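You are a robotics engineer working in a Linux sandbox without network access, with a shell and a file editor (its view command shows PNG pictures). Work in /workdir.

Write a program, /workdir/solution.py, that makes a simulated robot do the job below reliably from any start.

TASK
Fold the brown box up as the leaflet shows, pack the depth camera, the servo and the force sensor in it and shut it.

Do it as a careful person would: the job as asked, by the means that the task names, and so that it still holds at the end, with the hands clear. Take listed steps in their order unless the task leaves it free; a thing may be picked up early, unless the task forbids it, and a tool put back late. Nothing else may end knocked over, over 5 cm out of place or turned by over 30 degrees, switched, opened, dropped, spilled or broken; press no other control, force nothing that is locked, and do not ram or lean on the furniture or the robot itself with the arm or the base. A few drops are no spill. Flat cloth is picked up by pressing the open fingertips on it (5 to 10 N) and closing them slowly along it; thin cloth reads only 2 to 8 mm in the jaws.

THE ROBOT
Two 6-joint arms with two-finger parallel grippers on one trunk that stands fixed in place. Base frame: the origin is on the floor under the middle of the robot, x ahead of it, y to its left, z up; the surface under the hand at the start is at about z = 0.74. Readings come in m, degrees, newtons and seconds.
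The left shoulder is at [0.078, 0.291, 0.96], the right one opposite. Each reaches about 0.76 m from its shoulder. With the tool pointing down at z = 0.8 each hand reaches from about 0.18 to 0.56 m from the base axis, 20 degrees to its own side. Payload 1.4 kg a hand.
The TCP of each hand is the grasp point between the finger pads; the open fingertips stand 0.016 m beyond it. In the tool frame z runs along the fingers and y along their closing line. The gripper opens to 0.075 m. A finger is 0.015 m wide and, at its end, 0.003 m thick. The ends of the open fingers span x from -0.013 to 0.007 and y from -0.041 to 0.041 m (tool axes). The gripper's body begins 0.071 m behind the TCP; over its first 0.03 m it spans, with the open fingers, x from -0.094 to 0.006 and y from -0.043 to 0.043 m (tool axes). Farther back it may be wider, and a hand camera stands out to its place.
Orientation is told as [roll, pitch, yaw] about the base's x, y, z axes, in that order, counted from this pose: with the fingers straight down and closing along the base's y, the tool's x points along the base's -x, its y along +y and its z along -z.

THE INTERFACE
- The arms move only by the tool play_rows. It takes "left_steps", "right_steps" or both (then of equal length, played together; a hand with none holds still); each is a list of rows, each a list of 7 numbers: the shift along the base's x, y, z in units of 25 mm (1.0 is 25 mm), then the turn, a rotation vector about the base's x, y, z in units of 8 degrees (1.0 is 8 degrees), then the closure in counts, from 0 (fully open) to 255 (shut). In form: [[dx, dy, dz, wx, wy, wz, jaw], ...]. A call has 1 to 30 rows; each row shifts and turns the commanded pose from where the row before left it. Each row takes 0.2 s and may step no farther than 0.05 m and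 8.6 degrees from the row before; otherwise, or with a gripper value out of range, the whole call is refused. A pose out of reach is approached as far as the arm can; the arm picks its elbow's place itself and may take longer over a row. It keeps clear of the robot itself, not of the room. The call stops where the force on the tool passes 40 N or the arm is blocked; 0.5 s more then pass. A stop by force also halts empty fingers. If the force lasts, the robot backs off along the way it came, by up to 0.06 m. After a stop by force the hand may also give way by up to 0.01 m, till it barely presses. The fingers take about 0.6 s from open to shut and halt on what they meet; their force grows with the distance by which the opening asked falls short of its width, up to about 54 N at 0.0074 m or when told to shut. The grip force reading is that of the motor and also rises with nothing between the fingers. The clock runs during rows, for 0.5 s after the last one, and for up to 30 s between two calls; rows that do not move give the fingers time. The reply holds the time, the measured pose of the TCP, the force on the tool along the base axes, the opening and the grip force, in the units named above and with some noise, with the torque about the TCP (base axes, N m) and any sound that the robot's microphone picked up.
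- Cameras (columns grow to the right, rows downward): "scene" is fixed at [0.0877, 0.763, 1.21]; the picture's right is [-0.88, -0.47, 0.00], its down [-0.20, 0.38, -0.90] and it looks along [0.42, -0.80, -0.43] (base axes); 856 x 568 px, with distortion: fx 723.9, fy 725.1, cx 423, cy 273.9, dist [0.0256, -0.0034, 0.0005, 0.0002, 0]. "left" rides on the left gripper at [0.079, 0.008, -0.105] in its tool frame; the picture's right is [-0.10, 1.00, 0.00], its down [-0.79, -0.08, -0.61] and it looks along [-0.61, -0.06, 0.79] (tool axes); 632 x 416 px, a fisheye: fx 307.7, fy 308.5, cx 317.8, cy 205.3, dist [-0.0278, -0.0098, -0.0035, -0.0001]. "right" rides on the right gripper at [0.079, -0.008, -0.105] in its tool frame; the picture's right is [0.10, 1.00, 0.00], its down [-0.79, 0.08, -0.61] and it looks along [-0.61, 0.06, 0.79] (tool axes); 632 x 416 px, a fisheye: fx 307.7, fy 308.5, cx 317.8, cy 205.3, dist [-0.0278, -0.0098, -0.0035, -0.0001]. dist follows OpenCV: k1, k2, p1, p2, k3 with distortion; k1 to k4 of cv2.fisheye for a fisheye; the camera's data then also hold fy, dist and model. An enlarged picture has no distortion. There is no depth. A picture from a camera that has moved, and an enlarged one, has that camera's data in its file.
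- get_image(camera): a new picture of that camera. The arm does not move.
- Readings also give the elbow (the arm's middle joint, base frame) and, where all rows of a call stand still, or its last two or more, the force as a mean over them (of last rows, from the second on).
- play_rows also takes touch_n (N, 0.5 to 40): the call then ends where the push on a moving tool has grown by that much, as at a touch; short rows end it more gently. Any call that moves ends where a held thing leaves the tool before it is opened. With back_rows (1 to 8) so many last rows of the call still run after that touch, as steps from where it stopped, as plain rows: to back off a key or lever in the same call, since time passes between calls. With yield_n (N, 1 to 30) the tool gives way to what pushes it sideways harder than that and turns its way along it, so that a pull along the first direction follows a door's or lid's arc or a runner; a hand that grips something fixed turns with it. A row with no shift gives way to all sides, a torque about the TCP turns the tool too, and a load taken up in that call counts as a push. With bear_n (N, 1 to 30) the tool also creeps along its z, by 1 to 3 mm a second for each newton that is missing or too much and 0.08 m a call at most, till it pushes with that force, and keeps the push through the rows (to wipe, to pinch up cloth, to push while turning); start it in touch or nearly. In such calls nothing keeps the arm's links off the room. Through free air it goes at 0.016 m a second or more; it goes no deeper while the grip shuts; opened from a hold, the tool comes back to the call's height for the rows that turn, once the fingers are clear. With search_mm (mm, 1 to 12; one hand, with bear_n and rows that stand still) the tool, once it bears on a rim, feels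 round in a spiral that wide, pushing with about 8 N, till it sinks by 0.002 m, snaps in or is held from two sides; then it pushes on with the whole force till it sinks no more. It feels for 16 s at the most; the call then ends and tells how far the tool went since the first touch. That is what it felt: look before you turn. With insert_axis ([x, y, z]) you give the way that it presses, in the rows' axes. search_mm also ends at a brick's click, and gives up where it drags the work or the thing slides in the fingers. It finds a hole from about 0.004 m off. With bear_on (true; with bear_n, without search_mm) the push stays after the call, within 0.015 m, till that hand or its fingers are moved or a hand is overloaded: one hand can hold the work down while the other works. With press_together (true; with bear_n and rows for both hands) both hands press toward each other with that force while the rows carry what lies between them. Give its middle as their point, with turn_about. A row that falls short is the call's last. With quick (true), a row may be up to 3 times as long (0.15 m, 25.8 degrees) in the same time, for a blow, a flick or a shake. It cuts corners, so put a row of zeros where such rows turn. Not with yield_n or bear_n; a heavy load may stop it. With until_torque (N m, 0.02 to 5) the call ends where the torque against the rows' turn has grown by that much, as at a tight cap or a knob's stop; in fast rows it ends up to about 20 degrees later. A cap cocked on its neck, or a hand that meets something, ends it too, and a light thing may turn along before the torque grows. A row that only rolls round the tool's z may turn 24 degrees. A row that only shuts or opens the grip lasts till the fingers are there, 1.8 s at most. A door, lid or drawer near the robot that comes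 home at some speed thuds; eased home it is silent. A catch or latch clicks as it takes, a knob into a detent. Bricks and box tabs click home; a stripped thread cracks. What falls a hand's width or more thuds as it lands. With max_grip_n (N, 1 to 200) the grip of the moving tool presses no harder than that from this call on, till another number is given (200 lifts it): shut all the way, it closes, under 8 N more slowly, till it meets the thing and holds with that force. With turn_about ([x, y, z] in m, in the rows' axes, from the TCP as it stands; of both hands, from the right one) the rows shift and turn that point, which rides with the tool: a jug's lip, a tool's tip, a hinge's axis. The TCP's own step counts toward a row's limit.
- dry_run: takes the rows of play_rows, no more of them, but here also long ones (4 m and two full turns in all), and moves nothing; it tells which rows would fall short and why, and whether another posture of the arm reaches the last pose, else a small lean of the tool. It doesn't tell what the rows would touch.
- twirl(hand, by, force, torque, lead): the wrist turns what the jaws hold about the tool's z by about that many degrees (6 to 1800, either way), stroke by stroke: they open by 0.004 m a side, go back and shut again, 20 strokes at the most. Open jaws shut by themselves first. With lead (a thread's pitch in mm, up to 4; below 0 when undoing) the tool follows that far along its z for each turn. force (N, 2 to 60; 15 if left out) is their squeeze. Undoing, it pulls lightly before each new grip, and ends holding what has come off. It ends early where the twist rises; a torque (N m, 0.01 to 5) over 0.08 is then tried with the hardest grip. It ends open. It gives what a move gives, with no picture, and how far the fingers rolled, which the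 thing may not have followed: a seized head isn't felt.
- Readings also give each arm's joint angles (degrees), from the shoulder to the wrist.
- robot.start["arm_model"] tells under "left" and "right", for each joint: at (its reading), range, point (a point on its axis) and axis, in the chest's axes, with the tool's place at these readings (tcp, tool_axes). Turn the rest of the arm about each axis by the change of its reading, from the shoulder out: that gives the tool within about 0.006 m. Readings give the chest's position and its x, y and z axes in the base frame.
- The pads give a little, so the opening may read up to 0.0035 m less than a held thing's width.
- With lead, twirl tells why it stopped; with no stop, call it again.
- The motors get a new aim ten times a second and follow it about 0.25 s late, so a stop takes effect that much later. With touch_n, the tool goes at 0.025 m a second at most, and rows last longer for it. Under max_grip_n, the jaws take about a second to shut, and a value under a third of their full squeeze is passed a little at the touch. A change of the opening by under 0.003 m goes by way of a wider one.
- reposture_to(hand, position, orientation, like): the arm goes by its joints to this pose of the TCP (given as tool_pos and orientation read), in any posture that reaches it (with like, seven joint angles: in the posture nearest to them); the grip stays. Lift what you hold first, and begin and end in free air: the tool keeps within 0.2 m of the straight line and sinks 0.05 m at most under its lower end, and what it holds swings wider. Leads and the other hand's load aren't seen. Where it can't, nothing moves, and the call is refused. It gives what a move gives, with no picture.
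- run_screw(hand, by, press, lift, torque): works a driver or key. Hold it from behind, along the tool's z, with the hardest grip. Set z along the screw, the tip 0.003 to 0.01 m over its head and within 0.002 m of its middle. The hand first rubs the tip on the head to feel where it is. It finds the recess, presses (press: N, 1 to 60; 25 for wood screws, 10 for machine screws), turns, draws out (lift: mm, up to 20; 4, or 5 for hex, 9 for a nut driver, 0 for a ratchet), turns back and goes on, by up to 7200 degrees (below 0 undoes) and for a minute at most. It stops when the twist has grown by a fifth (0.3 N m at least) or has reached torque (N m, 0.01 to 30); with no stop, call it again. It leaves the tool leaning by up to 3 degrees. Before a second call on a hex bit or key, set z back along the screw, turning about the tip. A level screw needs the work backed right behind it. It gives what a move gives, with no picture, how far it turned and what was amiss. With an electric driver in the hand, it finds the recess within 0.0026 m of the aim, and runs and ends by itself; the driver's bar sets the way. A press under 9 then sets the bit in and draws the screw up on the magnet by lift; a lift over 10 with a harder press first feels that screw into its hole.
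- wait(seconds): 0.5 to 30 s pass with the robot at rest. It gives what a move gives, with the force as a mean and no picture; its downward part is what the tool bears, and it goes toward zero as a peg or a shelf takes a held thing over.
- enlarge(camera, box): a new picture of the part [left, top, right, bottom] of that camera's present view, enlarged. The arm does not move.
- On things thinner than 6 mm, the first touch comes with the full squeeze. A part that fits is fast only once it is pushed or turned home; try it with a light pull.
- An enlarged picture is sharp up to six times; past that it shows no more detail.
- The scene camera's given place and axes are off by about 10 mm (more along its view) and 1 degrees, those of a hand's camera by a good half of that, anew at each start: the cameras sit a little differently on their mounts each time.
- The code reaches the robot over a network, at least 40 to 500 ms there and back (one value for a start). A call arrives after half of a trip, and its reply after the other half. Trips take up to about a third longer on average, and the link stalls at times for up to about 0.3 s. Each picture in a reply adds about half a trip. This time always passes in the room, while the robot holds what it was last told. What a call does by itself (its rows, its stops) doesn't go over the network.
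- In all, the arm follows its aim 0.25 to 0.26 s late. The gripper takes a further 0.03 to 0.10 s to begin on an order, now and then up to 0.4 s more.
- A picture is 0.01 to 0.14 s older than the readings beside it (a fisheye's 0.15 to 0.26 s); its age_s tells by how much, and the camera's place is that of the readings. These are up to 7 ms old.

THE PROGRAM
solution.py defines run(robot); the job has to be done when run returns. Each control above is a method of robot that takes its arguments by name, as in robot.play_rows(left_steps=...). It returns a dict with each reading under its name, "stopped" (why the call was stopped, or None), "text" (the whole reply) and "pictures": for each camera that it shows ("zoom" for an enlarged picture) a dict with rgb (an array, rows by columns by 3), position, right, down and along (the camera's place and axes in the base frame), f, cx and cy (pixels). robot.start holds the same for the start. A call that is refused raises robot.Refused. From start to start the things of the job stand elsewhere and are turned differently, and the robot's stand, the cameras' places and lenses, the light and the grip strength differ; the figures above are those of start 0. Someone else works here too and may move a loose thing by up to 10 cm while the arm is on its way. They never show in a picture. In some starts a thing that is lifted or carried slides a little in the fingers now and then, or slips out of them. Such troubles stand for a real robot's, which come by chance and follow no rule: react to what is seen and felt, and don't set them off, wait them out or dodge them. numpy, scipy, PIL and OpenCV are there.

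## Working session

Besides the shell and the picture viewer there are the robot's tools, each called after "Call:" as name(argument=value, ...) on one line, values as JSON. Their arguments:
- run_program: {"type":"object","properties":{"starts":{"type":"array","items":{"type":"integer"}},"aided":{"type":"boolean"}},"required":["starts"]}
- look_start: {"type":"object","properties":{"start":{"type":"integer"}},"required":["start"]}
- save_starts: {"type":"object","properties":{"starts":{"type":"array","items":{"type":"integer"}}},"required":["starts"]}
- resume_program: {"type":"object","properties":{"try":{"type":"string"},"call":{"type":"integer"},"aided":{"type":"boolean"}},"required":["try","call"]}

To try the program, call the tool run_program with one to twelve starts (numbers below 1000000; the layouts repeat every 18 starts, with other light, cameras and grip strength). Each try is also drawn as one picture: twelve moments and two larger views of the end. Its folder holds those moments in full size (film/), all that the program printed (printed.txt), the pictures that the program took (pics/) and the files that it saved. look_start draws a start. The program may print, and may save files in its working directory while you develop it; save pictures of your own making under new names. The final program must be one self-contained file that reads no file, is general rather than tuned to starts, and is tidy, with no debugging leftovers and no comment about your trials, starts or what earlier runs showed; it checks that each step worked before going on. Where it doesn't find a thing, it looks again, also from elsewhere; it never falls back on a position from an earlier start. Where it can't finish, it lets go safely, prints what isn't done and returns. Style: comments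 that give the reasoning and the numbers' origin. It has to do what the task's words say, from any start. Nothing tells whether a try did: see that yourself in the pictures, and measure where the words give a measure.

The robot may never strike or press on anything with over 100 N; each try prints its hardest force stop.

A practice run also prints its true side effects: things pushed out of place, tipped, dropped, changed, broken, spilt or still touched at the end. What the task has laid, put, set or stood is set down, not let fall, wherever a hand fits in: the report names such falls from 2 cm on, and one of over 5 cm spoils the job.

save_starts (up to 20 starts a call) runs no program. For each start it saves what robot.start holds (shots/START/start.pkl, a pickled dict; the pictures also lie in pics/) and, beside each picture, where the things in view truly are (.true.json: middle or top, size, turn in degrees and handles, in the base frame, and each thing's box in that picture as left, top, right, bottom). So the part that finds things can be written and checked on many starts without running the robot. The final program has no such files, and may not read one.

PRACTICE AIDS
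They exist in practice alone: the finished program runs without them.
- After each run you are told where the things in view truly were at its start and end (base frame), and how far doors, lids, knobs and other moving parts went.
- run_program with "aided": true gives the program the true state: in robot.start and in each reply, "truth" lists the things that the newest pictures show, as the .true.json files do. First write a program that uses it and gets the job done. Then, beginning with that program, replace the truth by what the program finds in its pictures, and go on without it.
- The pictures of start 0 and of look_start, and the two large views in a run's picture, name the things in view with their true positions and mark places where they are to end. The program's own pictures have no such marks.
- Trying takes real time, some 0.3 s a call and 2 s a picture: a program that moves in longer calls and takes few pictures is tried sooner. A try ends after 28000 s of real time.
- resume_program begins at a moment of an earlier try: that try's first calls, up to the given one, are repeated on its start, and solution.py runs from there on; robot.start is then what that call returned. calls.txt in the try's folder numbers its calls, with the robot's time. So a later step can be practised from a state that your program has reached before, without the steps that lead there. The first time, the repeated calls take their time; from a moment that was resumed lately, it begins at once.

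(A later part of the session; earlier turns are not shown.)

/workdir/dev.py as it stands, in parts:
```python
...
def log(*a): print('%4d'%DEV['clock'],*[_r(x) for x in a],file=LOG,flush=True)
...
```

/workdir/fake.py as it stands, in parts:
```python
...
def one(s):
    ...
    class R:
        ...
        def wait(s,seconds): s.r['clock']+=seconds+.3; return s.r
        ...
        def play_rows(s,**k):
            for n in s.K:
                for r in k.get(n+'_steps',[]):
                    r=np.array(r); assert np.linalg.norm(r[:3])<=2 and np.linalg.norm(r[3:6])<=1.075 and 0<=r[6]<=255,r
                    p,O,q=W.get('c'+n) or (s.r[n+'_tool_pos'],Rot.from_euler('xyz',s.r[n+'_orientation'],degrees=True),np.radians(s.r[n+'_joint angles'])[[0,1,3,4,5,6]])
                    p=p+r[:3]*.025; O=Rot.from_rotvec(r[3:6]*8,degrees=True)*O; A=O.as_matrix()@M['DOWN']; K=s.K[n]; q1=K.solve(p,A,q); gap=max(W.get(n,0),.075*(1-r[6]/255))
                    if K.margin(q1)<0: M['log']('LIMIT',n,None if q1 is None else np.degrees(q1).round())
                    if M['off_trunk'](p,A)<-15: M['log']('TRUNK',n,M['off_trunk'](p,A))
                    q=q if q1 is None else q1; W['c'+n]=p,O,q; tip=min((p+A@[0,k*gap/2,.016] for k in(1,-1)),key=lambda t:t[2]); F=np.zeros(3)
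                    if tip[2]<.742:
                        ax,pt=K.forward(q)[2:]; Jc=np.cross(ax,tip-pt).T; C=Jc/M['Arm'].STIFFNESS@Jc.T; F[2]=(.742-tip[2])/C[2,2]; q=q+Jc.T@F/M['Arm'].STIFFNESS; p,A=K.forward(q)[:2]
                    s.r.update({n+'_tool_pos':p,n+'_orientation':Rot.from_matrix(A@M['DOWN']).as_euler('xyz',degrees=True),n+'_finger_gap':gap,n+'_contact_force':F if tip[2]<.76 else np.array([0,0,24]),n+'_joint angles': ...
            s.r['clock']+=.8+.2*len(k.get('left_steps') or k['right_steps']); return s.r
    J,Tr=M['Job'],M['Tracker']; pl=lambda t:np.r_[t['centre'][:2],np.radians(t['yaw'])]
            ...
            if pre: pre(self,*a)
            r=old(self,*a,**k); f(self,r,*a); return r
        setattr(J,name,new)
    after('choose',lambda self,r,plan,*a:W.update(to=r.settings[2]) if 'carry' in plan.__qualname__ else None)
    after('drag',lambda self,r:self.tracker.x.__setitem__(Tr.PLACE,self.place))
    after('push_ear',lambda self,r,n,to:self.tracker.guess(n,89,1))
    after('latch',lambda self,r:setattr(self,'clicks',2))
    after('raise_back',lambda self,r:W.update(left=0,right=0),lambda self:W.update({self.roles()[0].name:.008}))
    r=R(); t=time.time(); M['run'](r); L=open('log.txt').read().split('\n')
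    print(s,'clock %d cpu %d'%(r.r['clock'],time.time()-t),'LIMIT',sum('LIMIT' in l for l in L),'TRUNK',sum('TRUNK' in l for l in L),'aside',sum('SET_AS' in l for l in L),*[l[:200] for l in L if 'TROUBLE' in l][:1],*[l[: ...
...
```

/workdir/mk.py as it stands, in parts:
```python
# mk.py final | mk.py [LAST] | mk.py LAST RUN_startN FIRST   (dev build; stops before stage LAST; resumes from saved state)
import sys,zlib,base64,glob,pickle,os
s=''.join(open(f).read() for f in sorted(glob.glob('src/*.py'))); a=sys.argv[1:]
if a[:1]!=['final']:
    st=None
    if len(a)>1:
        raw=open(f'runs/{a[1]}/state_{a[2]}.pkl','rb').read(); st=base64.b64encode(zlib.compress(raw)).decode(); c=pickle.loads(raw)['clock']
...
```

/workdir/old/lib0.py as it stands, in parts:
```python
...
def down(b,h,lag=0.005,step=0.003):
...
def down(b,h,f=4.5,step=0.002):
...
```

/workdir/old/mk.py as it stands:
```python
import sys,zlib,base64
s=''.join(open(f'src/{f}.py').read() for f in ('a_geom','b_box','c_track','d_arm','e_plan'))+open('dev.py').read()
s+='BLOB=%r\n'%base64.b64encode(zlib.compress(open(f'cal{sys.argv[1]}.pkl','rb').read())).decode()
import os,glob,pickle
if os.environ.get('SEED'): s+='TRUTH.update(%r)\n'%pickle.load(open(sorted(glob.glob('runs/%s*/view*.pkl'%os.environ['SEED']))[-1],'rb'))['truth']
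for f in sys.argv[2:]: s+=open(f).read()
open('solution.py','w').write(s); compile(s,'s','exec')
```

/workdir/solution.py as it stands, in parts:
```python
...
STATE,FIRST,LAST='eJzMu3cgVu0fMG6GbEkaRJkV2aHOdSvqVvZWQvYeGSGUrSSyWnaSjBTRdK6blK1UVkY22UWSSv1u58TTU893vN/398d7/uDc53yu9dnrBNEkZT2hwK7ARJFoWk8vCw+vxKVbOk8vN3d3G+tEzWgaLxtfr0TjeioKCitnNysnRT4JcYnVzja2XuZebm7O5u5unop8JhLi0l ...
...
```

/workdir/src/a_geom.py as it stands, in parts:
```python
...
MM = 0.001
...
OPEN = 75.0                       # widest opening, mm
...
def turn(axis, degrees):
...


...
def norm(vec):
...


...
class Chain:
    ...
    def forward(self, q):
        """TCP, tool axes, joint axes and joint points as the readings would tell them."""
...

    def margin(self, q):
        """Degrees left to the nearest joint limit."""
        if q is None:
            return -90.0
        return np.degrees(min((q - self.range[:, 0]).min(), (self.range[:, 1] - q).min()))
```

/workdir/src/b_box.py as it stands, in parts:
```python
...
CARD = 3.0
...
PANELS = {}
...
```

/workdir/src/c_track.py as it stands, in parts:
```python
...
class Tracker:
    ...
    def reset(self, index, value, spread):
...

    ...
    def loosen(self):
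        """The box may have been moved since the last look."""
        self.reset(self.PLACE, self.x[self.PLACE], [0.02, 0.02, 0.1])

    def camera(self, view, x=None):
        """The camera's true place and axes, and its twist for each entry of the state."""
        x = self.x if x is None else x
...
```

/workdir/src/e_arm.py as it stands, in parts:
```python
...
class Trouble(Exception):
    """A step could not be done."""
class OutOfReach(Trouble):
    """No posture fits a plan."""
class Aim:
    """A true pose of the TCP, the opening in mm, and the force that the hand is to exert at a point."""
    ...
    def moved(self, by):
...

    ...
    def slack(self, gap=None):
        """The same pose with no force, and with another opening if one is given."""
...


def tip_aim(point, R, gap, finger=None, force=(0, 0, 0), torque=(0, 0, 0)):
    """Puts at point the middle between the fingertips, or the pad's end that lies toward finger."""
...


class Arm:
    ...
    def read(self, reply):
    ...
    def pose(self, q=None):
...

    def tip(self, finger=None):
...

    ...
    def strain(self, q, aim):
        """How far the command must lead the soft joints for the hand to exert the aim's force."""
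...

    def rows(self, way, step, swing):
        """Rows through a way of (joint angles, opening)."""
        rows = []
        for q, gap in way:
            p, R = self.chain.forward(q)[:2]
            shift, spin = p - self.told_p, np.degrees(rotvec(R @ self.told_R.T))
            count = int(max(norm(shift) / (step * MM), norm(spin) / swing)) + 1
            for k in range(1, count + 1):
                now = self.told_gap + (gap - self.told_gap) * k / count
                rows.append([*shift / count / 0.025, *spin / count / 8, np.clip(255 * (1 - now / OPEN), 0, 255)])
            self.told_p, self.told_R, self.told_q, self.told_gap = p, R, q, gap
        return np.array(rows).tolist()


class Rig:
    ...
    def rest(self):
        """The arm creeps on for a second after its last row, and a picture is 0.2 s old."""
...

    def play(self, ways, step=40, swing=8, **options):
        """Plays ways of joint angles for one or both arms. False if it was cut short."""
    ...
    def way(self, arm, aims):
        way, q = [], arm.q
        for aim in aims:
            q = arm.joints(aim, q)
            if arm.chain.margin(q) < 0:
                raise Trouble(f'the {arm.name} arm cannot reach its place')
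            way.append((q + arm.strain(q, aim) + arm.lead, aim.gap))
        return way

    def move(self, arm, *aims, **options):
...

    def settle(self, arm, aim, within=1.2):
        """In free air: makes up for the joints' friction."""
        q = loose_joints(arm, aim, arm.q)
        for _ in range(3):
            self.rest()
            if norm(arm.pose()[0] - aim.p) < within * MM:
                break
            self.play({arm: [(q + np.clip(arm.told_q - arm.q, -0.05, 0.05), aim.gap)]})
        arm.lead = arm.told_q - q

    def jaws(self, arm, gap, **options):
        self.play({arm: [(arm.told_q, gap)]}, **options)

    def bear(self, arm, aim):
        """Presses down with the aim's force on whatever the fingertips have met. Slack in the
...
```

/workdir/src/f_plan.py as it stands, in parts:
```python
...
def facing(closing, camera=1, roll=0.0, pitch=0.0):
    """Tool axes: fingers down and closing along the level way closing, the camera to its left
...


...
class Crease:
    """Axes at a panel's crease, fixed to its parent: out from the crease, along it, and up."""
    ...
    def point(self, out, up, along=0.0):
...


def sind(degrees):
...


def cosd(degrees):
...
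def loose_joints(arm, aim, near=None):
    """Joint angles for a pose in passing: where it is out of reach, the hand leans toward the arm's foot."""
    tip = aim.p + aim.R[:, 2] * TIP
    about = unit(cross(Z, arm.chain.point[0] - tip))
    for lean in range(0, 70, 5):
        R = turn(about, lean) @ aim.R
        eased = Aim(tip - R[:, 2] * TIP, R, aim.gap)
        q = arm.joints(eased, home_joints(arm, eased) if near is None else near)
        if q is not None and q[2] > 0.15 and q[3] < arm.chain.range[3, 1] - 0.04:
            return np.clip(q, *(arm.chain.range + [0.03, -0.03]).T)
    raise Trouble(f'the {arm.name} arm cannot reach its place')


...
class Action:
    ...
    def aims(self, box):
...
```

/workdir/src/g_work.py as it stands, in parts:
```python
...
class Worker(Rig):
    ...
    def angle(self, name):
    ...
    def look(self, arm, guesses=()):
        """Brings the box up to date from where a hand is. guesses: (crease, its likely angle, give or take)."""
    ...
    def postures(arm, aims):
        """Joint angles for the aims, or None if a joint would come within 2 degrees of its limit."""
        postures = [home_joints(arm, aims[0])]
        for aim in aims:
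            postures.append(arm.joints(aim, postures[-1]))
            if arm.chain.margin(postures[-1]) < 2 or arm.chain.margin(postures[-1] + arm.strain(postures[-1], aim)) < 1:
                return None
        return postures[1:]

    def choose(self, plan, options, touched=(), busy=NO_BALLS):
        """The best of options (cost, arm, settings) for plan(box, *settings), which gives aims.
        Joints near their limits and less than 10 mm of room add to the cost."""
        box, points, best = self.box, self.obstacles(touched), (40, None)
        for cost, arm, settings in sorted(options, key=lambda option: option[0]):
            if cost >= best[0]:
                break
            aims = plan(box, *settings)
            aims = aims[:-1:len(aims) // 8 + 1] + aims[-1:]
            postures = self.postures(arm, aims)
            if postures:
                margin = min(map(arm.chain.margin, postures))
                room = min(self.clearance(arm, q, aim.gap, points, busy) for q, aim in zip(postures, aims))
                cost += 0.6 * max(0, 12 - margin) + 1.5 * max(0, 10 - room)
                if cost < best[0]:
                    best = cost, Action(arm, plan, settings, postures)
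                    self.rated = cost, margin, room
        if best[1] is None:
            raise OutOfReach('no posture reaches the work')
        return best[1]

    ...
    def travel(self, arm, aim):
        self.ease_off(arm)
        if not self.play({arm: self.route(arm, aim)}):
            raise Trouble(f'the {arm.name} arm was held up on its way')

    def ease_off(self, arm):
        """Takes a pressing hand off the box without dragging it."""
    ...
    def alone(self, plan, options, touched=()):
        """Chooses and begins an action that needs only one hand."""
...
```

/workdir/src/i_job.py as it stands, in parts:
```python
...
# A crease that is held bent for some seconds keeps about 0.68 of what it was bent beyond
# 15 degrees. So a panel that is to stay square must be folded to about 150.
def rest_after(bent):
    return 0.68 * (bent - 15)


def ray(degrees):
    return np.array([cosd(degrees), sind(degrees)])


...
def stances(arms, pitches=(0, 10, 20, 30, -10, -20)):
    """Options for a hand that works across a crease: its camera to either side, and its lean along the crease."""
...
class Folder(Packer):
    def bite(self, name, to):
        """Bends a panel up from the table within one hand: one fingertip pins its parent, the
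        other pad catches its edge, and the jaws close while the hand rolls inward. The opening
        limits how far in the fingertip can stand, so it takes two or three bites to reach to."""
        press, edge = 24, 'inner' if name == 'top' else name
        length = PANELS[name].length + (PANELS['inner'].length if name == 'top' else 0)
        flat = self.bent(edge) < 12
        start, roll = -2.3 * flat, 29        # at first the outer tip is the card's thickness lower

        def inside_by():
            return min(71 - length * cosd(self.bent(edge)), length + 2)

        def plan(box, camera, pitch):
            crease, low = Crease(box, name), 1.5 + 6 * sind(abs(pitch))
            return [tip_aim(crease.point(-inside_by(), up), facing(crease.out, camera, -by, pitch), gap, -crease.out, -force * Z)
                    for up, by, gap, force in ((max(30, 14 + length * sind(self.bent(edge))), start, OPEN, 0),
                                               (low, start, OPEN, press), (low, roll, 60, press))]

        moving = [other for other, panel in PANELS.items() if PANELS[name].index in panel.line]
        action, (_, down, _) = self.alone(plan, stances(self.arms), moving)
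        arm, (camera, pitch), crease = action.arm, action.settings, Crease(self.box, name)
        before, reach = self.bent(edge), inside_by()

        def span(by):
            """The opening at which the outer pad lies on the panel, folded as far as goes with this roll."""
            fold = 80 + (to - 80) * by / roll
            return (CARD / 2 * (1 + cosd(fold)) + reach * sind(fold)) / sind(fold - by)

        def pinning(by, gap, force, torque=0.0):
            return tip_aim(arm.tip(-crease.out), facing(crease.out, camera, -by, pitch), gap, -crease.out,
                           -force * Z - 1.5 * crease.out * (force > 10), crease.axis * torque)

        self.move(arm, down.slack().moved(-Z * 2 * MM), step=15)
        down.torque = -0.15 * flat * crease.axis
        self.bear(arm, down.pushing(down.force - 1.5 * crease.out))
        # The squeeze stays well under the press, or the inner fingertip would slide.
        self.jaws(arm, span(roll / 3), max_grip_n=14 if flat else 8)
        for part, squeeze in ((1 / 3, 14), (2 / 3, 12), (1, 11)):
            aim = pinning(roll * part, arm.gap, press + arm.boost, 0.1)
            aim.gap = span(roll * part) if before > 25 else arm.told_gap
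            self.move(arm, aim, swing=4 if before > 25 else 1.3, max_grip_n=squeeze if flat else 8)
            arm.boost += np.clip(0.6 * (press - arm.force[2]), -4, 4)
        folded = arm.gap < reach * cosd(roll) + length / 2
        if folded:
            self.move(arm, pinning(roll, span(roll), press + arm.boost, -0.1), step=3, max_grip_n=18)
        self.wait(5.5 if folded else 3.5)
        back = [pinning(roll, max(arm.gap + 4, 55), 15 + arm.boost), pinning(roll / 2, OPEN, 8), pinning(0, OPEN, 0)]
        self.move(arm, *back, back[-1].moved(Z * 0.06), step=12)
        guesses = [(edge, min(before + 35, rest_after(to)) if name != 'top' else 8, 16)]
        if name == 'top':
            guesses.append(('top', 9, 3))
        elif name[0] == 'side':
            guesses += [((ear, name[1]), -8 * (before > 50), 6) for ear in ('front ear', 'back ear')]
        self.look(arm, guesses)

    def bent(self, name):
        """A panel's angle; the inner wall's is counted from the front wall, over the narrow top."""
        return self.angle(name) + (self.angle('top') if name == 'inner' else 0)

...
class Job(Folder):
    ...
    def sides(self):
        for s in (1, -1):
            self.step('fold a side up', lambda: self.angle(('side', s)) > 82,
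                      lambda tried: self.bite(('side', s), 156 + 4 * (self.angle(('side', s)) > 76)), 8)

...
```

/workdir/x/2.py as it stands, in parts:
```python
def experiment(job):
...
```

```bash
cd /workdir
cat > ed.py <<'E'
def rep(f,a,b,n=1):
    p='/workdir/src/'+f if '.' in f and not f.startswith(('dev','fake','off')) else f
    s=open(p).read(); assert s.count(a)>=1,(f,a); assert n==0 or s.count(a)==n,(f,a,s.count(a)); open(p,'w').write(s.replace(a,b))
def between(f,a,b,new):
    p='/workdir/src/'+f if not f.startswith(('dev','fake','off')) else f
    s=open(p).read(); i=s.index(a); j=s.index(b,i+1) if b else len(s); open(p,'w').write(s[:i]+new+s[j:])
E
python3 - <<'E'
from ed import *
between('a_geom.py','    def margin(self, q):',None,'''    def margin(self, q):
        """Degrees left to the nearest joint limit."""
        if q is None:
            return -90.0
        return np.degrees(min((q - self.range[:, 0]).min(), (self.range[:, 1] - q).min()))

    def ease(self, q):
        """The same, but a nearly straight elbow counts as a limit too: there the arm neither
        follows its command nor reckons its force well."""
        return self.margin(q) if q is None else min(self.margin(q), (np.degrees(q[2]) - 35) / 2)
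''')
rep('f_plan.py','q[2] > 0.15 and','q[2] > 0.6 and')
rep('g_work.py','if arm.chain.margin(postures[-1]) < 2 or','if arm.chain.ease(postures[-1]) < 2 or')
rep('g_work.py','min(map(arm.chain.margin, postures))','min(map(arm.chain.ease, postures))')
rep('g_work.py','''        self.ease_off(arm)
        if not self.play''','''        self.ease_off(arm)
        arm.lead = np.zeros(6)
        if not self.play''')
between('e_arm.py','    def settle(','    def jaws','''    def settle(self, arm, aim, within=1.5):
        """In free air: makes up for the joints' friction. A full correction would overshoot."""
        q = loose_joints(arm, aim, arm.q)
        for _ in range(3):
            self.rest()
            arm.lead = arm.lead + 0.7 * (arm.told_q - arm.q - arm.lead)
            if norm(arm.pose()[0] - aim.p) < within * MM:
                break
            self.play({arm: [(q + arm.lead, aim.gap)]})

''')
rep('c_track.py','''        self.reset(self.PLACE, self.x[self.PLACE], [0.02, 0.02, 0.1])
''','''        self.reset(self.PLACE, self.x[self.PLACE], [0.02, 0.02, 0.1])
        creases = np.arange(self.BOX.start + 6, self.BOX.stop)
        self.cov[creases, creases] += (0.02 * (np.abs(self.x[creases]) > 0.02)) ** 2
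''')
rep('c_track.py','"""The box may have been moved since the last look."""','"""Since the last look the box may have been moved, and its bent creases may have crept."""')
between('i_job.py','    def bite(self','    def bent(','''    def bite(self, name, to):
        """Bends a panel up from the table within one hand: one fingertip pins its parent, the
        other pad catches its edge, and the jaws close while the hand rolls inward. The opening
        limits how far in the fingertip can stand, so it takes two or three bites to reach to."""
        press, edge = 24, 'inner' if name == 'top' else name
        length = PANELS[name].length + (PANELS['inner'].length if name == 'top' else 0)
        flat = self.bent(edge) < 9
        start, roll = -2.3 * flat, 29        # at first the outer tip is the card's thickness lower

        def inside_by():
            return min(OPEN - 6 - length * cosd(self.bent(edge)), length + 2)

        def plan(box, camera, pitch, along):
            crease, low = Crease(box, name), 1.5 + 6 * sind(abs(pitch))
            return [tip_aim(crease.point(-inside_by(), up, along), facing(crease.out, camera, -by, pitch), gap, -crease.out, -force * Z)
                    for up, by, gap, force in ((max(25, 12 + length * sind(self.bent(edge))), start, OPEN, 0),
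                                               (low, start, OPEN, press), (low, roll, 60, press))]

        moving = [other for other, panel in PANELS.items() if PANELS[name].index in panel.line]
        room = 20 if name[0] == 'wing' else 45 if name[0] == 'side' else 0
        # A finger that leans along the crease would reach a flat panel's edge only with its corner.
        options = [(cost + 0.02 * abs(along) + flat * max(0, abs(stance[1]) - 8), arm, (*stance, along))
                   for cost, arm, stance in stances(self.arms) for along in {0, room, -room}]
        action, (_, down, _) = self.alone(plan, options, moving)
        arm, (camera, pitch, _), crease = action.arm, action.settings, Crease(self.box, name)
        before, reach = self.bent(edge), inside_by()

        def span(by):
            """The opening at which the outer pad lies on the panel, folded as far as goes with this roll."""
            fold = 80 + (to - 80) * by / roll
            return (CARD / 2 * (1 + cosd(fold)) + reach * sind(fold)) / sind(fold - by)

        def pinning(by, gap, force, torque=0.0):
            # The squeeze draws the inner fingertip toward the crease; the arm takes some of that over.
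            return tip_aim(arm.tip(-crease.out), facing(crease.out, camera, -by, pitch), gap, -crease.out,
                           -force * (Z + 0.17 * crease.out), crease.axis * torque)

        self.move(arm, down.slack().moved(-Z * 2 * MM), step=15)
        down.torque = -0.3 * flat * crease.axis
        self.bear(arm, down)
        for part, squeeze in ((0, 13), (0.25, 13), (0.5, 11), (0.75, 9), (1, 7)):
            aim = pinning(roll * part or start, arm.gap, press + arm.boost, 0.1 if part else -0.2 * flat)
            aim.gap = span(roll * max(part * (before > 25), 0.3))
            self.move(arm, aim, step=8, swing=4 if before > 25 else 1.3, max_grip_n=squeeze if flat else 7)
            arm.boost += np.clip(0.6 * (press - arm.force[2]), -4, 4)
            if not part:
                self.wait(1)
        reach = max(20, (crease.at - arm.tip(-crease.out)) @ crease.out / MM)
        folded = before > 20 and arm.gap < reach * cosd(roll) + length / 3
        if folded:
            self.move(arm, pinning(roll, span(roll), press + arm.boost, -0.1), step=3, max_grip_n=18)
        self.wait(5.5 if folded else 3.5)
        back = [pinning(roll, max(arm.gap + 4, 55), 15 + arm.boost), pinning(roll / 2, OPEN, 8), pinning(0, OPEN, 0)]
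        self.move(arm, *back, back[-1].moved(Z * 0.06), step=12)
        self.look_across(arm, crease.out, [('top', 9, 3), ('inner', 8, 10)] if name == 'top' else [(name, before + 25, 35)])

    def look_across(self, arm, out, guesses):
        """Looks at a panel from beyond its edge: seen from above, that edge moves along the line of sight."""
        p, R = arm.pose()

        def plan(_, shift, yaw):
            return [Aim(p + shift * MM * out, turn(Z, yaw) @ R, OPEN)]

        options = [(abs(70 - shift - 88 * out @ turn(Z, yaw) @ R[:, 0]) / 5 + abs(yaw) / 50, arm, (shift, yaw))
                   for shift in (-20, 0, 30, 60) for yaw in (0, 25, -25, 50, -50)]
        self.travel(arm, self.choose(plan, options).aims(self.box)[0])
        self.look(arm, guesses)

''')
rep('i_job.py','''lambda: self.angle(('side', s)) > 82,
                      lambda tried: self.bite(('side', s), 156 + 4 * (self.angle(('side', s)) > 76)), 8)''','''lambda: self.angle(('side', s)) > 80,
                      lambda tried: self.bite(('side', s), 156 + 4 * (self.angle(('side', s)) > 74)), 8)''')
between('i_job.py','def rest_after','def ray(','')
rep('i_job.py',"to about 150.\n","to about 150.\n")
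E
for y in 0.02 0.05 0.07; do sed -i "s/ideal = np.array(\[0.41, -[0-9.]* \*/ideal = np.array([0.41, -$y */" src/h_carry.py; python3 mk.py; python3 fake.py 6; grep ' use' runs/fk_6/log.txt | grep -v 'look_ac\|drag\|hold' | cut -c12- | sed 's/ [0-9]*s$//' | tr '\n' ';' | sed 's/left/L/g;s/right/R/g;s/push_//g'; echo; done
```

```text
6 clock 146 cpu 3 LIMIT 0 TRUNK 0 aside 0   39 TROUBLE bite Trouble('the left arm cannot reach its place') [move way]  146 EXC fold a side up Trouble('it did not work') [run:2017 sides:1887 step:1857]
bite L [-1 0 45] [0.9 14 32.1];bite L [-1 0 45] [0.9 14 32.1];bite L [-1 0 45] [0.9 14 32.1];bite L [-1 0 45] [0.9 14 32.1];bite L [-1 0 45] [0.9 14 32.1];bite L [-1 0 45] [0.9 14 32.1];bite L [-1 0 45] [0.9 14 32.1];bite L [-1 0 45] [0.9 14 32.1];
6 clock 147 cpu 2 LIMIT 0 TRUNK 0 aside 0   39 TROUBLE bite Trouble('the left arm cannot reach its place') [move way]  147 EXC fold a side up Trouble('it did not work') [run:2017 sides:1887 step:1857]
bite L [-1 0 0] [0 12.3 32.1];bite L [-1 0 0] [0 12.3 32.1];bite L [-1 0 0] [0 12.3 32.1];bite L [-1 0 0] [0 12.3 32.1];bite L [-1 0 0] [0 12.3 32.1];bite L [-1 0 0] [0 12.3 32.1];bite L [-1 0 0] [0 12.3 32.1];bite L [-1 0 0] [0 12.3 32.1];
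6 clock 147 cpu 2 LIMIT 0 TRUNK 0 aside 0   40 TROUBLE bite Trouble('the left arm cannot reach its place') [move way]  147 EXC fold a side up Trouble('it did not work') [run:2017 sides:1887 step:1857]
bite L [-1 0 0] [0 14.6 32.1];bite L [-1 0 0] [0 14.6 32.1];bite L [-1 0 0] [0 14.6 32.1];bite L [-1 0 0] [0 14.6 32.1];bite L [-1 0 0] [0 14.6 32.1];bite L [-1 0 0] [0 14.6 32.1];bite L [-1 0 0] [0 14.6 32.1];bite L [-1 0 0] [0 14.6 32.1];
```

```bash
cd /workdir && python3 - <<'E'
from ed import *
rep('e_arm.py','''            if arm.chain.margin(q) < 0:
                raise Trouble(f'the {arm.name} arm cannot reach its place')
            way.append((q + arm.strain(q, aim) + arm.lead, aim.gap))''','''            if arm.chain.margin(q) < -5:
                raise OutOfReach(f'the {arm.name} arm cannot reach its place')
            way.append((q + arm.strain(q, aim) + arm.lead, aim.gap))''')
rep('e_arm.py','''            p, R = self.chain.forward(q)[:2]
            shift''','''            q = np.clip(q, *(self.chain.range + [0.005, -0.005]).T)
            p, R = self.chain.forward(q)[:2]
            shift''')
rep('fake.py',"F[2]=(.742-tip[2])/C[2,2]; q=","F[2]=(.742-tip[2])/C[2,2]\n                        if gap>.005: F[:2]=-W.get('F',F*0)[:2]; F[2]-=C[2,:2]@F[:2]/C[2,2]\n                        q=")
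rep('fake.py',"    r=R(); t=time","    old=J.move; J.move=lambda self,arm,*a,**k:(W.update(F=a[-1].force),old(self,arm,*a,**k))[1]\n    r=R(); t=time")
E
cat > uses <<'E'
grep ' use' runs/$1/log.txt | grep -v 'look_ac\|drag\|hold' | cut -c12- | sed 's/ [0-9]*s$//' | tr '\n' ';' | sed 's/left/L/g;s/right/R/g;s/push_//g'; echo
E
chmod +x uses
for y in 0.02 0.05 0.07; do sed -i "s/ideal = np.array(\[0.41, -[0-9.]* \*/ideal = np.array([0.41, -$y */" src/h_carry.py; python3 mk.py; python3 fake.py 6; ./uses fk_6; done
```

```text
6 clock 959 cpu 24 LIMIT 0 TRUNK 0 aside 0
bite L [-1 0 45] [0.9 14 32.1];bite L [-1 0 45] [0.9 13.1 32.1];bite L [-1 0 45] [1.8 10.5 32.1];bite L [-1 10 0] [2.5 12.4 40.1];bite L [-1 0 -45] [6.5 2.6 32.1];bite L [1 20 -45] [5.9 12.6 38.5];bite L [1 10 -45] [5.3 8.9 40.1];bite L [1 10 -45] [4.5 10.2 40.1];ear R [20 0] [0.5 12.4 38.4];ear R [-20 0] [1.5 13.4 43.5];ear L [20 0] [0.5 16.6 37.5];ear L [-20 0] [1.5 16.7 42.6];bite L [1 10 0] [13 22.8 4.3];raise_front L [1 0] [0 28.8 30.3];roll_over L [1 0] [0 20 48.4];latch L [1 0] [0 19.9 90.6];bite R [1 0 0] [3 19.7 32.1];bite R [-1 0 -20] [0.4 13.8 32.1];bite R [-1 0 -20] [0.4 14 32.1];bite R [-1 0 -20] [0.4 14 32.1];bite R [1 0 0] [0 15.6 32.1];bite R [1 0 0] [0 15.4 32.1];bite R [1 0 0] [0 15.3 32.1];bite R [1 0 0] [0 15.3 32.1];bite R [-1 0 0] [0 23.3 14.6];bite R [-1 0 0] [0 23 15.8];raise_back L [1 0] [3 20.1 64.6];raise_back R [-1 0] [3 16 40.9];carry L [30 -15 f] [8.2 3.7 9.4];carry L [0 15 f] [4.9 19.6 8.2];carry R [0 0 f] [13.7 11.2 1.2];shut R [-1 0] [0 27.4 21.9];shut L [1 0] [3 30.3 39.3];
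6 clock 951 cpu 23 LIMIT 0 TRUNK 0 aside 0
bite L [-1 0 0] [0 12.3 32.1];bite L [-1 0 0] [0.4 11.3 32.1];bite L [-1 0 45] [0.9 13.7 32.1];bite L [-1 0 45] [0.9 12.3 32.1];bite L [-1 0 -45] [4.4 6.2 32.1];bite L [1 10 -45] [4.3 10.5 40.1];bite L [1 10 -45] [3.4 12.8 40.1];bite L [1 0 -45] [3.2 8.1 32.1];ear R [30 0] [1 19.1 37.8];ear R [-20 0] [2.5 10.3 43.5];ear L [20 0] [0.5 20.3 37.5];ear L [-10 0] [1 14.1 41];bite L [1 10 0] [13 26.3 4.3];raise_front L [1 0] [0 28.8 30.3];roll_over L [1 0] [0 22.8 48.4];latch L [1 0] [0 22.6 90.6];bite R [1 0 0] [3 18 32.1];bite R [1 10 0] [2.5 22.6 40.1];bite R [1 10 0] [2.5 22 40.1];bite R [1 10 0] [2.5 22 40.1];bite R [1 0 0] [0.3 11.4 32.1];bite R [1 0 20] [0.4 14 32.1];bite R [1 0 20] [0.4 13.9 32.1];bite R [1 0 20] [0.4 13.9 32.1];bite R [-1 0 0] [0 20.2 14.6];bite R [-1 0 0] [0 19.8 15.8];raise_back L [1 0] [3 22.8 64.6];raise_back R [-1 0] [3 23.8 40.9];carry L [30 -15 f] [4.9 9.1 9.4];carry L [0 15 f] [4.9 23 8.2];carry R [0 15 f] [13.8 19 2.3];shut R [-1 0] [0 25.7 21.9];shut L [1 0] [3 30.9 39.3];
6 clock 938 cpu 21 LIMIT 0 TRUNK 0 aside 0
bite L [-1 0 0] [0 14.6 32.1];bite L [-1 0 0] [0 13.7 32.1];bite L [-1 0 0] [0.5 11.1 32.1];bite L [-1 0 45] [0.9 14.1 32.1];bite L [-1 0 -45] [2.9 8.7 32.1];bite L [-1 0 -45] [3 8.4 32.1];bite L [1 0 -45] [2.2 9.8 32.1];bite L [1 0 -45] [1.4 11.1 32.1];ear R [30 0] [1 17.1 37.8];ear R [-20 6] [3.3 12.2 36.1];ear L [10 0] [0 13.3 38.5];ear L [-10 0] [1 16.6 41];bite L [1 10 0] [13 28.4 4.3];raise_front L [1 0] [0 28.5 30.3];roll_over L [1 0] [0 24.4 48.4];latch L [1 0] [0 24.1 90.6];bite R [1 0 0] [3 16.5 32.1];bite R [1 10 0] [2.5 22 40.1];bite R [1 10 0] [2.5 21.4 40.1];bite R [1 10 0] [2.5 21.4 40.1];bite R [1 0 20] [0.7 11.4 32.1];bite R [1 0 20] [0.8 11.3 32.1];bite R [1 0 20] [0.9 11.1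 32.1];bite R [1 0 20] [0.9 11.1 32.1];bite R [-1 0 0] [0 17.8 14.6];bite R [-1 0 0] [0 17.4 15.8];raise_back L [1 0] [3 24.3 64.6];raise_back R [-1 0] [3 24.3 40.9];carry L [0 -15 f] [3.2 10.4 11.1];carry L [0 0 f] [3.8 12 7.5];carry R [0 15 f] [13.8 15.8 2.3];shut R [-1 0] [0 24.3 21.9];shut L [1 0] [3 31 39.3];
```

```bash
cd /workdir && python3 - <<'E'
from ed import *
rep('i_job.py',"room = 20 if name[0] == 'wing' else 45 if name[0] == 'side' else 0","room = 45 if name[0] == 'side' else 18")
E
python3 mk.py; python3 fake.py 6; grep -A1 'BITE top' runs/fk_6/log.txt
```

```text
6 clock 938 cpu 22 LIMIT 0 TRUNK 0 aside 0
 355 BITE top 100
 355   use bite left [1 0 -18] [7.2 24.2 5.4] 0s
```

Call:
run_program(starts=[6,3,12], aided=true)

```text
start 6: the program ran to its end; ended at 529 s after 290 calls; force stops 1, the hardest at 40 N; side effects: kit front is still touched; kit roll is still touched; picture: runs/054_start6/film.png
truly, at the start (base frame, m): brown box middle [0.382, -0.057, 0.741], turned -156.0 degrees; depth camera middle [0.273, -0.378, 0.75], turned -25.0 degrees; brown box inside top [0.382, -0.059, 0.743], turned -156.0 degrees; servo middle [0.338, 0.31, 0.75], turned -15.0 degrees; force sensor middle [0.208, 0.145, 0.749], turned -21.0 degrees; brown box right back ear middle [0.316, -0.188, 0.741], turned to 0.0 degrees (shut 90.0, open 0.0); brown box right lid wing middle [0.362, -0.265, 0.741], turned to 0.0 degrees (shut 90.0, open 0.0); brown box back wall middle [0.42, -0.141, 0.741], turned to -0.0 degrees (shut 90.0, open 0.0); brown box right side middle [0.278, -0.105, 0.741], turned to 0.0 degrees (shut 90.0, open 0.0); brown box lid middle [0.455, -0.22, 0.741], turned to -0.0 degrees (shut 90.0, open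 0.0); brown box inner wall middle [0.323, 0.073, 0.741], turned to 0.0 degrees (shut 90.0, open 0.0); brown box lid flap middle [0.489, -0.295, 0.741], turned to 0.0 degrees (shut 90.0, open 0.0); brown box wall top middle [0.333, 0.05, 0.741], turned to -0.0 degrees (shut 90.0, open 0.0); brown box front wall middle [0.344, 0.026, 0.741], turned to -0.0 degrees (shut 90.0, open 0.0); brown box right front ear middle [0.239, -0.019, 0.741], turned to -0.0 degrees (shut 90.0, open 0.0); brown box left back ear middle [0.523, -0.094, 0.741], turned to 0.0 degrees (shut 90.0, open 0.0)
truly, at the end (base frame, m): brown box middle [0.411, 0.056, 0.742], turned -176.0 degrees; depth camera middle [0.273, -0.378, 0.75], turned -25.0 degrees; brown box inside top [0.411, 0.055, 0.743], turned -176.0 degrees; servo middle [0.338, 0.31, 0.75], turned -15.0 degrees; force sensor middle [0.208, 0.145, 0.749], turned -21.0 degrees; brown box wall top middle [0.403, 0.174, 0.741], turned to 0.4 degrees (shut 90.0, open 0.0); brown box inner wall middle [0.401, 0.199, 0.742], turned to 0.0 degrees (shut 90.0, open 0.0); brown box front wall middle [0.404, 0.148, 0.741], turned to -0.1 degrees (shut 90.0, open 0.0); brown box left back ear middle [0.488, -0.004, 0.77], turned to 90.2 degrees (shut 90.0, open 0.0); brown box back wall middle [0.417, -0.035, 0.742], turned to -0.0 degrees (shut 90.0, open 0.0); brown box right front ear middle [0.307, 0.144, 0.763], turned to -4.2 degrees (shut 90.0, open 0.0); brown box left front ear middle [0.506, 0.157, 0.762], turned to -7.9 degrees (shut 90.0, open 0.0); brown box left side middle [0.508, 0.063, 0.763], turned to 73.7 degrees (shut 90.0, open 0.0); brown box right back ear middle [0.345, -0.015, 0.768], turned to 87.0 degrees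 (shut 90.0, open 0.0); brown box lid middle [0.423, -0.122, 0.742], turned to 0.0 degrees (shut 90.0, open 0.0); brown box left lid wing middle [0.526, -0.117, 0.742], turned to 0.5 degrees (shut 90.0, open 0.0)
truly, parts that move: brown box right back ear turns from 90 (shut) to 0 (open) degrees: 0 at the start, -17.8 to 148.9 on the way, 87 at the end; brown box right lid wing turns from 90 (shut) to 0 (open) degrees: 0 at the start, 0 to 0.3 on the way, 0.3 at the end; brown box back wall turns from 90 (shut) to 0 (open) degrees: -0 at the start, -0.3 to 0.2 on the way, -0 at the end; brown box right side turns from 90 (shut) to 0 (open) degrees: 0 at the start, 0 to 142.4 on the way, 79.6 at the end; brown box lid turns from 90 (shut) to 0 (open) degrees: -0 at the start, -0.2 to 0.1 on the way, 0 at the end; brown box inner wall turns from 90 (shut) to 0 (open) degrees: 0 at the start, -0.1 to 0 on the way, 0 at the end; brown box lid flap turns from 90 (shut) to 0 (open) degrees: 0 at the start, 0 to 0.4 on the way, 0.4 at the end; brown box wall top turns from 90 (shut) to 0 (open) degrees: -0 at the start, -0 to 1.4 on the way, 0.4 at the end
fold a side up: the box is not as it was expected; looking again
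fold a side up: the box is not as it was expected; looking again

start 3: the program ran to its end; ended at 616 s after 380 calls; force stops 0; side effects: kit roll is still touched; kit inner is still touched; picture: runs/054_start3/film.png
truly, at the start (base frame, m): brown box middle [0.336, 0.061, 0.741], turned -155.0 degrees; depth camera middle [0.436, -0.336, 0.75], turned 10.0 degrees; brown box inside top [0.337, 0.059, 0.743], turned -155.0 degrees; servo middle [0.368, 0.387, 0.75], turned -136.0 degrees; force sensor middle [0.251, 0.277, 0.749], turned -132.0 degrees; brown box left front ear middle [0.4, 0.194, 0.741], turned to -0.0 degrees (shut 90.0, open 0.0); brown box inner wall middle [0.276, 0.191, 0.741], turned to 0.0 degrees (shut 90.0, open 0.0); brown box right back ear middle [0.27, -0.07, 0.741], turned to 0.0 degrees (shut 90.0, open 0.0); brown box wall top middle [0.287, 0.168, 0.741], turned to -0.0 degrees (shut 90.0, open 0.0); brown box right lid wing middle [0.317, -0.147, 0.741], turned to 0.0 degrees (shut 90.0, open 0.0); brown box front wall middle [0.297, 0.144, 0.741], turned to -0.0 degrees (shut 90.0, open 0.0); brown box right side middle [0.232, 0.013, 0.741], turned to 0.0 degrees (shut 90.0, open 0.0); brown box back wall middle [0.374, -0.023, 0.741], turned to -0.0 degrees (shut 90.0, open 0.0); brown box lid middle [0.41, -0.101, 0.741], turned to -0.0 degrees (shut 90.0, open 0.0); brown box left side middle [0.44, 0.109, 0.741], turned to 0.0 degrees (shut 90.0, open 0.0); brown box right front ear middle [0.193, 0.099, 0.741], turned to -0.0 degrees (shut 90.0, open 0.0)
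truly, at the end (base frame, m): brown box middle [0.411, 0.071, 0.742], turned -166.0 degrees; depth camera middle [0.436, -0.336, 0.75], turned 10.0 degrees; brown box inside top [0.412, 0.07, 0.743], turned -166.0 degrees; servo middle [0.368, 0.387, 0.75], turned -136.0 degrees; force sensor middle [0.251, 0.277, 0.749], turned -132.0 degrees; brown box wall top middle [0.382, 0.185, 0.741], turned to -0.2 degrees (shut 90.0, open 0.0); brown box inner wall middle [0.376, 0.21, 0.741], turned to 0.5 degrees (shut 90.0, open 0.0); brown box front wall middle [0.389, 0.16, 0.742], turned to -0.2 degrees (shut 90.0, open 0.0); brown box right front ear middle [0.29, 0.137, 0.763], turned to -14.5 degrees (shut 90.0, open 0.0); brown box back wall middle [0.434, -0.018, 0.742], turned to 0.0 degrees (shut 90.0, open 0.0); brown box left back ear middle [0.534, 0.009, 0.761], turned to -10.9 degrees (shut 90.0, open 0.0); brown box left side middle [0.508, 0.096, 0.763], turned to 68.1 degrees (shut 90.0, open 0.0); brown box left front ear middle [0.489, 0.188, 0.761], turned to -8.9 degrees (shut 90.0, open 0.0); brown box right back ear middle [0.36, -0.01, 0.767], turned to 88.9 degrees (shut 90.0, open 0.0); brown box lid middle [0.455, -0.102, 0.742], turned to -0.0 degrees (shut 90.0, open 0.0); brown box right side middle [0.32, 0.048, 0.764], turned to 82.5 degrees (shut 90.0, open 0.0)
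truly, parts that move: brown box left front ear turns from 90 (shut) to 0 (open) degrees: -0 at the start, -27.7 to 0.2 on the way, -8.9 at the end; brown box inner wall turns from 90 (shut) to 0 (open) degrees: 0 at the start, 0 to 0.7 on the way, 0.5 at the end; brown box right back ear turns from 90 (shut) to 0 (open) degrees: 0 at the start, -34.3 to 152.4 on the way, 88.9 at the end; brown box wall top turns from 90 (shut) to 0 (open) degrees: -0 at the start, -0.4 to 0.9 on the way, -0.2 at the end; brown box right lid wing turns from 90 (shut) to 0 (open) degrees: 0 at the start, 0 to 0.1 on the way, 0.1 at the end; brown box front wall turns from 90 (shut) to 0 (open) degrees: -0 at the start, -0.4 to 0.5 on the way, -0.2 at the end; brown box right side turns from 90 (shut) to 0 (open) degrees: 0 at the start, 0 to 148.1 on the way, 82.5 at the end; brown box back wall turns from 90 (shut) to 0 (open) degrees: -0 at the start, -1.1 to 0.2 on the way, 0 at the end
fold a side up: the box is not as it was expected; looking again
fold an ear in: the box is not as it was expected; looking again

start 12: the program ran to its end; ended at 1172 s after 617 calls; force stops 6, the hardest at 40 N; side effects: kit lid is still touched; picture: runs/054_start12/film.png
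truly, at the start (base frame, m): brown box middle [0.445, -0.088, 0.741], turned 174.0 degrees; depth camera middle [0.4, -0.495, 0.75], turned -95.0 degrees; brown box inside top [0.445, -0.09, 0.743], turned 174.0 degrees; servo middle [0.335, 0.106, 0.75], turned 89.0 degrees; force sensor middle [0.442, 0.105, 0.749], turned -168.0 degrees; brown box right front ear middle [0.341, 0.017, 0.741], turned to -0.0 degrees (shut 90.0, open 0.0); brown box inner wall middle [0.46, 0.054, 0.741], turned to 0.0 degrees (shut 90.0, open 0.0); brown box wall top middle [0.457, 0.029, 0.741], turned to -0.0 degrees (shut 90.0, open 0.0); brown box front wall middle [0.455, 0.003, 0.741], turned to -0.0 degrees (shut 90.0, open 0.0); brown box right side middle [0.331, -0.076, 0.741], turned to 0.0 degrees (shut 90.0, open 0.0); brown box right back ear middle [0.322, -0.167, 0.741], turned to 0.0 degrees (shut 90.0, open 0.0); brown box right lid wing middle [0.323, -0.257, 0.741], turned to 0.0 degrees (shut 90.0, open 0.0); brown box back wall middle [0.436, -0.179, 0.741], turned to -0.0 degrees (shut 90.0, open 0.0); brown box left front ear middle [0.568, -0.006, 0.741], turned to -0.0 degrees (shut 90.0, open 0.0); brown box lid middle [0.427, -0.265, 0.741], turned to -0.0 degrees (shut 90.0, open 0.0); brown box left side middle [0.559, -0.1, 0.741], turned to 0.0 degrees (shut 90.0, open 0.0)
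truly, at the end (base frame, m): brown box middle [0.422, 0.068, 0.742], turned 175.0 degrees; depth camera middle [0.4, -0.495, 0.75], turned -95.0 degrees; brown box inside top [0.422, 0.066, 0.743], turned 175.0 degrees; servo middle [0.347, 0.316, 0.75], turned 88.0 degrees; brown box lid middle [0.407, -0.11, 0.741], turned to 0.1 degrees (shut 90.0, open 0.0); brown box back wall middle [0.415, -0.024, 0.741], turned to -0.1 degrees (shut 90.0, open 0.0); brown box front wall middle [0.43, 0.159, 0.741], turned to -0.0 degrees (shut 90.0, open 0.0); brown box left front ear middle [0.532, 0.153, 0.762], turned to -8.9 degrees (shut 90.0, open 0.0); brown box right back ear middle [0.345, 0.007, 0.769], turned to 86.6 degrees (shut 90.0, open 0.0); brown box left back ear middle [0.49, -0.004, 0.77], turned to 90.5 degrees (shut 90.0, open 0.0); brown box wall top middle [0.432, 0.185, 0.742], turned to 0.2 degrees (shut 90.0, open 0.0); brown box left side middle [0.52, 0.059, 0.763], turned to 74.0 degrees (shut 90.0, open 0.0); brown box left lid wing middle [0.511, -0.122, 0.742], turned to 1.0 degrees (shut 90.0, open 0.0); brown box right lid wing middle [0.304, -0.104, 0.742], turned to 0.4 degrees (shut 90.0, open 0.0); brown box right front ear middle [0.359, 0.139, 0.77], turned to 89.9 degrees (shut 90.0, open 0.0); brown box inner wall middle [0.434, 0.21, 0.742], turned to 0.0 degrees (shut 90.0, open 0.0)
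truly, parts that move: brown box right front ear turns from 90 (shut) to 0 (open) degrees: -0 at the start, -5.2 to 154.2 on the way, 89.9 at the end; brown box inner wall turns from 90 (shut) to 0 (open) degrees: 0 at the start, -0.1 to 0.1 on the way, 0 at the end; brown box wall top turns from 90 (shut) to 0 (open) degrees: -0 at the start, -0 to 1.3 on the way, 0.2 at the end; brown box front wall turns from 90 (shut) to 0 (open) degrees: -0 at the start, -0.2 to 0.8 on the way, -0 at the end; brown box right side turns from 90 (shut) to 0 (open) degrees: 0 at the start, 0 to 136.9 on the way, 77 at the end; brown box right back ear turns from 90 (shut) to 0 (open) degrees: 0 at the start, -5.2 to 148.5 on the way, 86.6 at the end; brown box right lid wing turns from 90 (shut) to 0 (open) degrees: 0 at the start, 0 to 0.4 on the way, 0.4 at the end; brown box back wall turns from 90 (shut) to 0 (open) degrees: -0 at the start, -0.4 to 0.5 on the way, -0.1 at the end
fold a side up: the box is not as it was expected; looking again
fold a side up: the box is not as it was expected; looking again
fold a side up: the box is not as it was expected; looking again
```

```bash
cd /workdir; cat > sm <<'E'
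#!/usr/bin/env python3
# sm RUN : one compact line per action (last look of it), troubles
import sys,glob,re,os
for f in sorted(glob.glob(f'/workdir/runs/{sys.argv[1]}*/log.txt')):
    out=[];cur=None
    for l in open(f):
        w=l.split(); t=w[0]
        if not t.isdigit() or int(t)<int(os.environ.get('FROM',0)): continue
        if w[1] in('TROUBLE','EXC','DONE'): out.append('\n  '+' '.join(w)[:150]+'\n'); cur=None
        elif w[1]=='TEXT':
            m=re.search(r'limit at (\d+) N|click|held thing|out of reach|meet|leant|blocked|thud|touch',l); out.append('<%s %s>'%(t,m.group(0) if m else l[10:90]))
        elif w[1].isupper() and w[1] not in('STAGE','PLACE'): out.append('| '+t+' '+w[1].lower()+''.join(x.strip('[]')[:2] for x in w[2:] if not x.isdigit() or len(x)<3)); out.append(''); cur=len(out)-1
        elif w[1]=='look' and cur is not None:
            a=[x for x in w[3:] if '=' in x and (x.endswith('!') or abs(float(re.split('[=/]',x)[1]))>4 or x[:2] in('s+','s-'))]
            def big(x):
                k,v=re.split('[=/]',x)[:2]; ch=abs(float(v)-last.get(k,0))>2.5; last[k]=float(v); return ch or x.endswith('!')
            if 'last' not in dir() or last.get('f')!=f: last={'f':f}
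            a=[x for x in a if big(x)]
            if a: out[cur]=' '.join(a)
    print('==',f.split('/')[-2],' '.join(x for x in out if x))
E
chmod +x sm; ./sm 054
```

```text
== 054_start12 | 0 survey | 52 set_asidese <90 stopped in row 2 (left hand): the force on the tool changed by as much as was as> | 95 set_asidefose | 134 drag | 164 drag | 192 bitesi1 s+=11/10 | 234 bitesi1 s+=22/22 | 266 bitesi1 <291 limit at 40 N> | 312 bitesi1 s+=26/26 | 349 bitesi1 | 387 bitesi1 s+=71/81! | 430 bitesi1 s+=72/81! 
  434 TROUBLE bite Trouble('the box is not as it was expected') [alone begin look]
 | 434 recover s+=82/81 | 466 bitesi-1 s-=12/11 | 516 bitesi-1 s-=37/9! <533 limit at 40 N> 
  556 TROUBLE bite Trouble('the box is not as it was expected') [look_across look]
 | 556 recover s-=9/9 <566 out of reach> | 586 drag | 624 bitesi-1 s-=22/23 <656 limit at 40 N> | 670 bitesi-1 s-=25/23 <693 limit at 40 N> <698 limit at 40 N> | 710 bitesi-1 s-=34/33 | 750 bitesi-1 s-=79/79 
  790 TROUBLE bite Trouble('the box is not as it was expected') [look_across look]
 | 790 recover s+=83/80! | 822 drag s+=83/80! <846 limit at 40 N> | 860 bitesi-1 s-=85/85 fe-=-0/-7! be-=0/-7! | 904 push_earbaea1 s+=76/75 be+=86/87 fe-=-0/-7! be-=0/-7! | 948 push_earbaea-1 s-=76/75 fe-=-0/-7! be-=90/91 | 995 push_earfrea1 fe+=90/90 | 1043 push_earfrea-1 s-=73/74 fe-=77/-9! | 1098 push_earfrea-1 fe-=83/-9! | 1124 push_earfrea-1 fe-=83/-9! | 1149 push_earfrea-1 fe-=80/-9! 
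  1171 EXC fold an ear in Trouble('it did not work') [run:2018 ears:1894 step:1858]

== 054_start3 | 0 survey | 43 drag | 75 bitesi1 s+=22/21 | 108 bitesi1 s+=32/32 | 140 bitesi1 s+=73/85! fe+=-0/-6! be+=-0/-6! | 173 bitesi1 s+=78/88! fe+=-0/-14! be+=-0/-14! 
  207 TROUBLE bite Trouble('the box is not as it was expected') [look_across look]
 | 207 recover fe+=-0/-14! be+=0/-14! | 233 bitesi-1 fe+=-0/-14! s-=7/5 | 274 bitesi-1 fe+=-0/-14! s-=28/27 | 304 bitesi-1 fe+=-0/-14! s-=37/37 | 335 bitesi-1 fe+=-0/-14! be+=0/-14! s-=79/80 | 369 bitesi-1 fe+=-0/-14! s-=86/87 fe-=0/-10! be-=0/-10! | 401 push_earbaea1 fe+=-0/-14! be+=-0/-14! fe-=0/-10! 
  418 TROUBLE push_ear Trouble('the box is not as it was expected') [begin look]
 | 418 recover fe+=-0/-14! be+=0/-14! fe-=0/-10! | 448 push_earbaea1 s+=83/82 fe+=-0/-14! be+=88/89 fe-=0/-10! be-=0/-10! | 492 push_earbaea-1 fe+=-0/-14! s-=73/68! fe-=0/-9! be-=81/-11! | 521 push_earbaea-1 fe+=-0/-14! s-=68/68 fe-=-0/-9! be-=82/-11! | 566 push_earbaea-1 fe+=-0/-14! fe-=-0/-9! be-=79/-11! | 593 push_earbaea-1 fe+=-0/-14! fe-=-0/-9! be-=83/-11! 
  615 EXC fold an ear in Trouble('it did not work') [run:2018 ears:1894 step:1858]

== 054_start6 | 0 survey | 48 drag | 84 bitesi1 s+=11/10 | 121 bitesi1 s+=28/29 | 152 bitesi1 s+=66/79! | 191 bitesi1 s+=67/79! 
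  196 TROUBLE bite Trouble('the box is not as it was expected') [alone begin look]
 | 196 recover s+=80/79 | 225 bitesi1 s+=71/84! fe+=-0/-4! be+=-0/-4! <245 limit at 40 N> | 268 bitesi1 s+=72/84! fe+=-0/-4! be+=-0/-4! 
  272 TROUBLE bite Trouble('the box is not as it was expected') [alone begin look]
 | 272 recover fe+=-0/-4! be+=-0/-4! | 301 bitesi-1 fe+=-0/-4! s-=18/16 | 345 bitesi-1 fe+=-0/-4! s-=32/32 | 381 bitesi-1 fe+=-0/-4! be+=-0/-4! s-=78/78 | 421 bitesi-1 fe+=-0/-4! s-=86/85 fe-=-0/-8! be-=0/-8! | 460 push_earbaea1 s+=80/80 fe+=-0/-4! be+=85/87 fe-=-0/-8! be-=0/-8! | 504 push_earbaea-1 fe+=-0/-4! s-=75/74 fe-=-0/-8! be-=90/90 | 528 push_earfrea1 
  528 TROUBLE push_ear ValueError('The truth value of an array with more than one element is ambiguous. Use a.any() or a.all()') [hold_down]
 
  528 EXC fold an ear in ValueError('The truth value of an array with more than one element is ambiguous. Use a.any() or a.all()') [ears:1894 step:1853 
```

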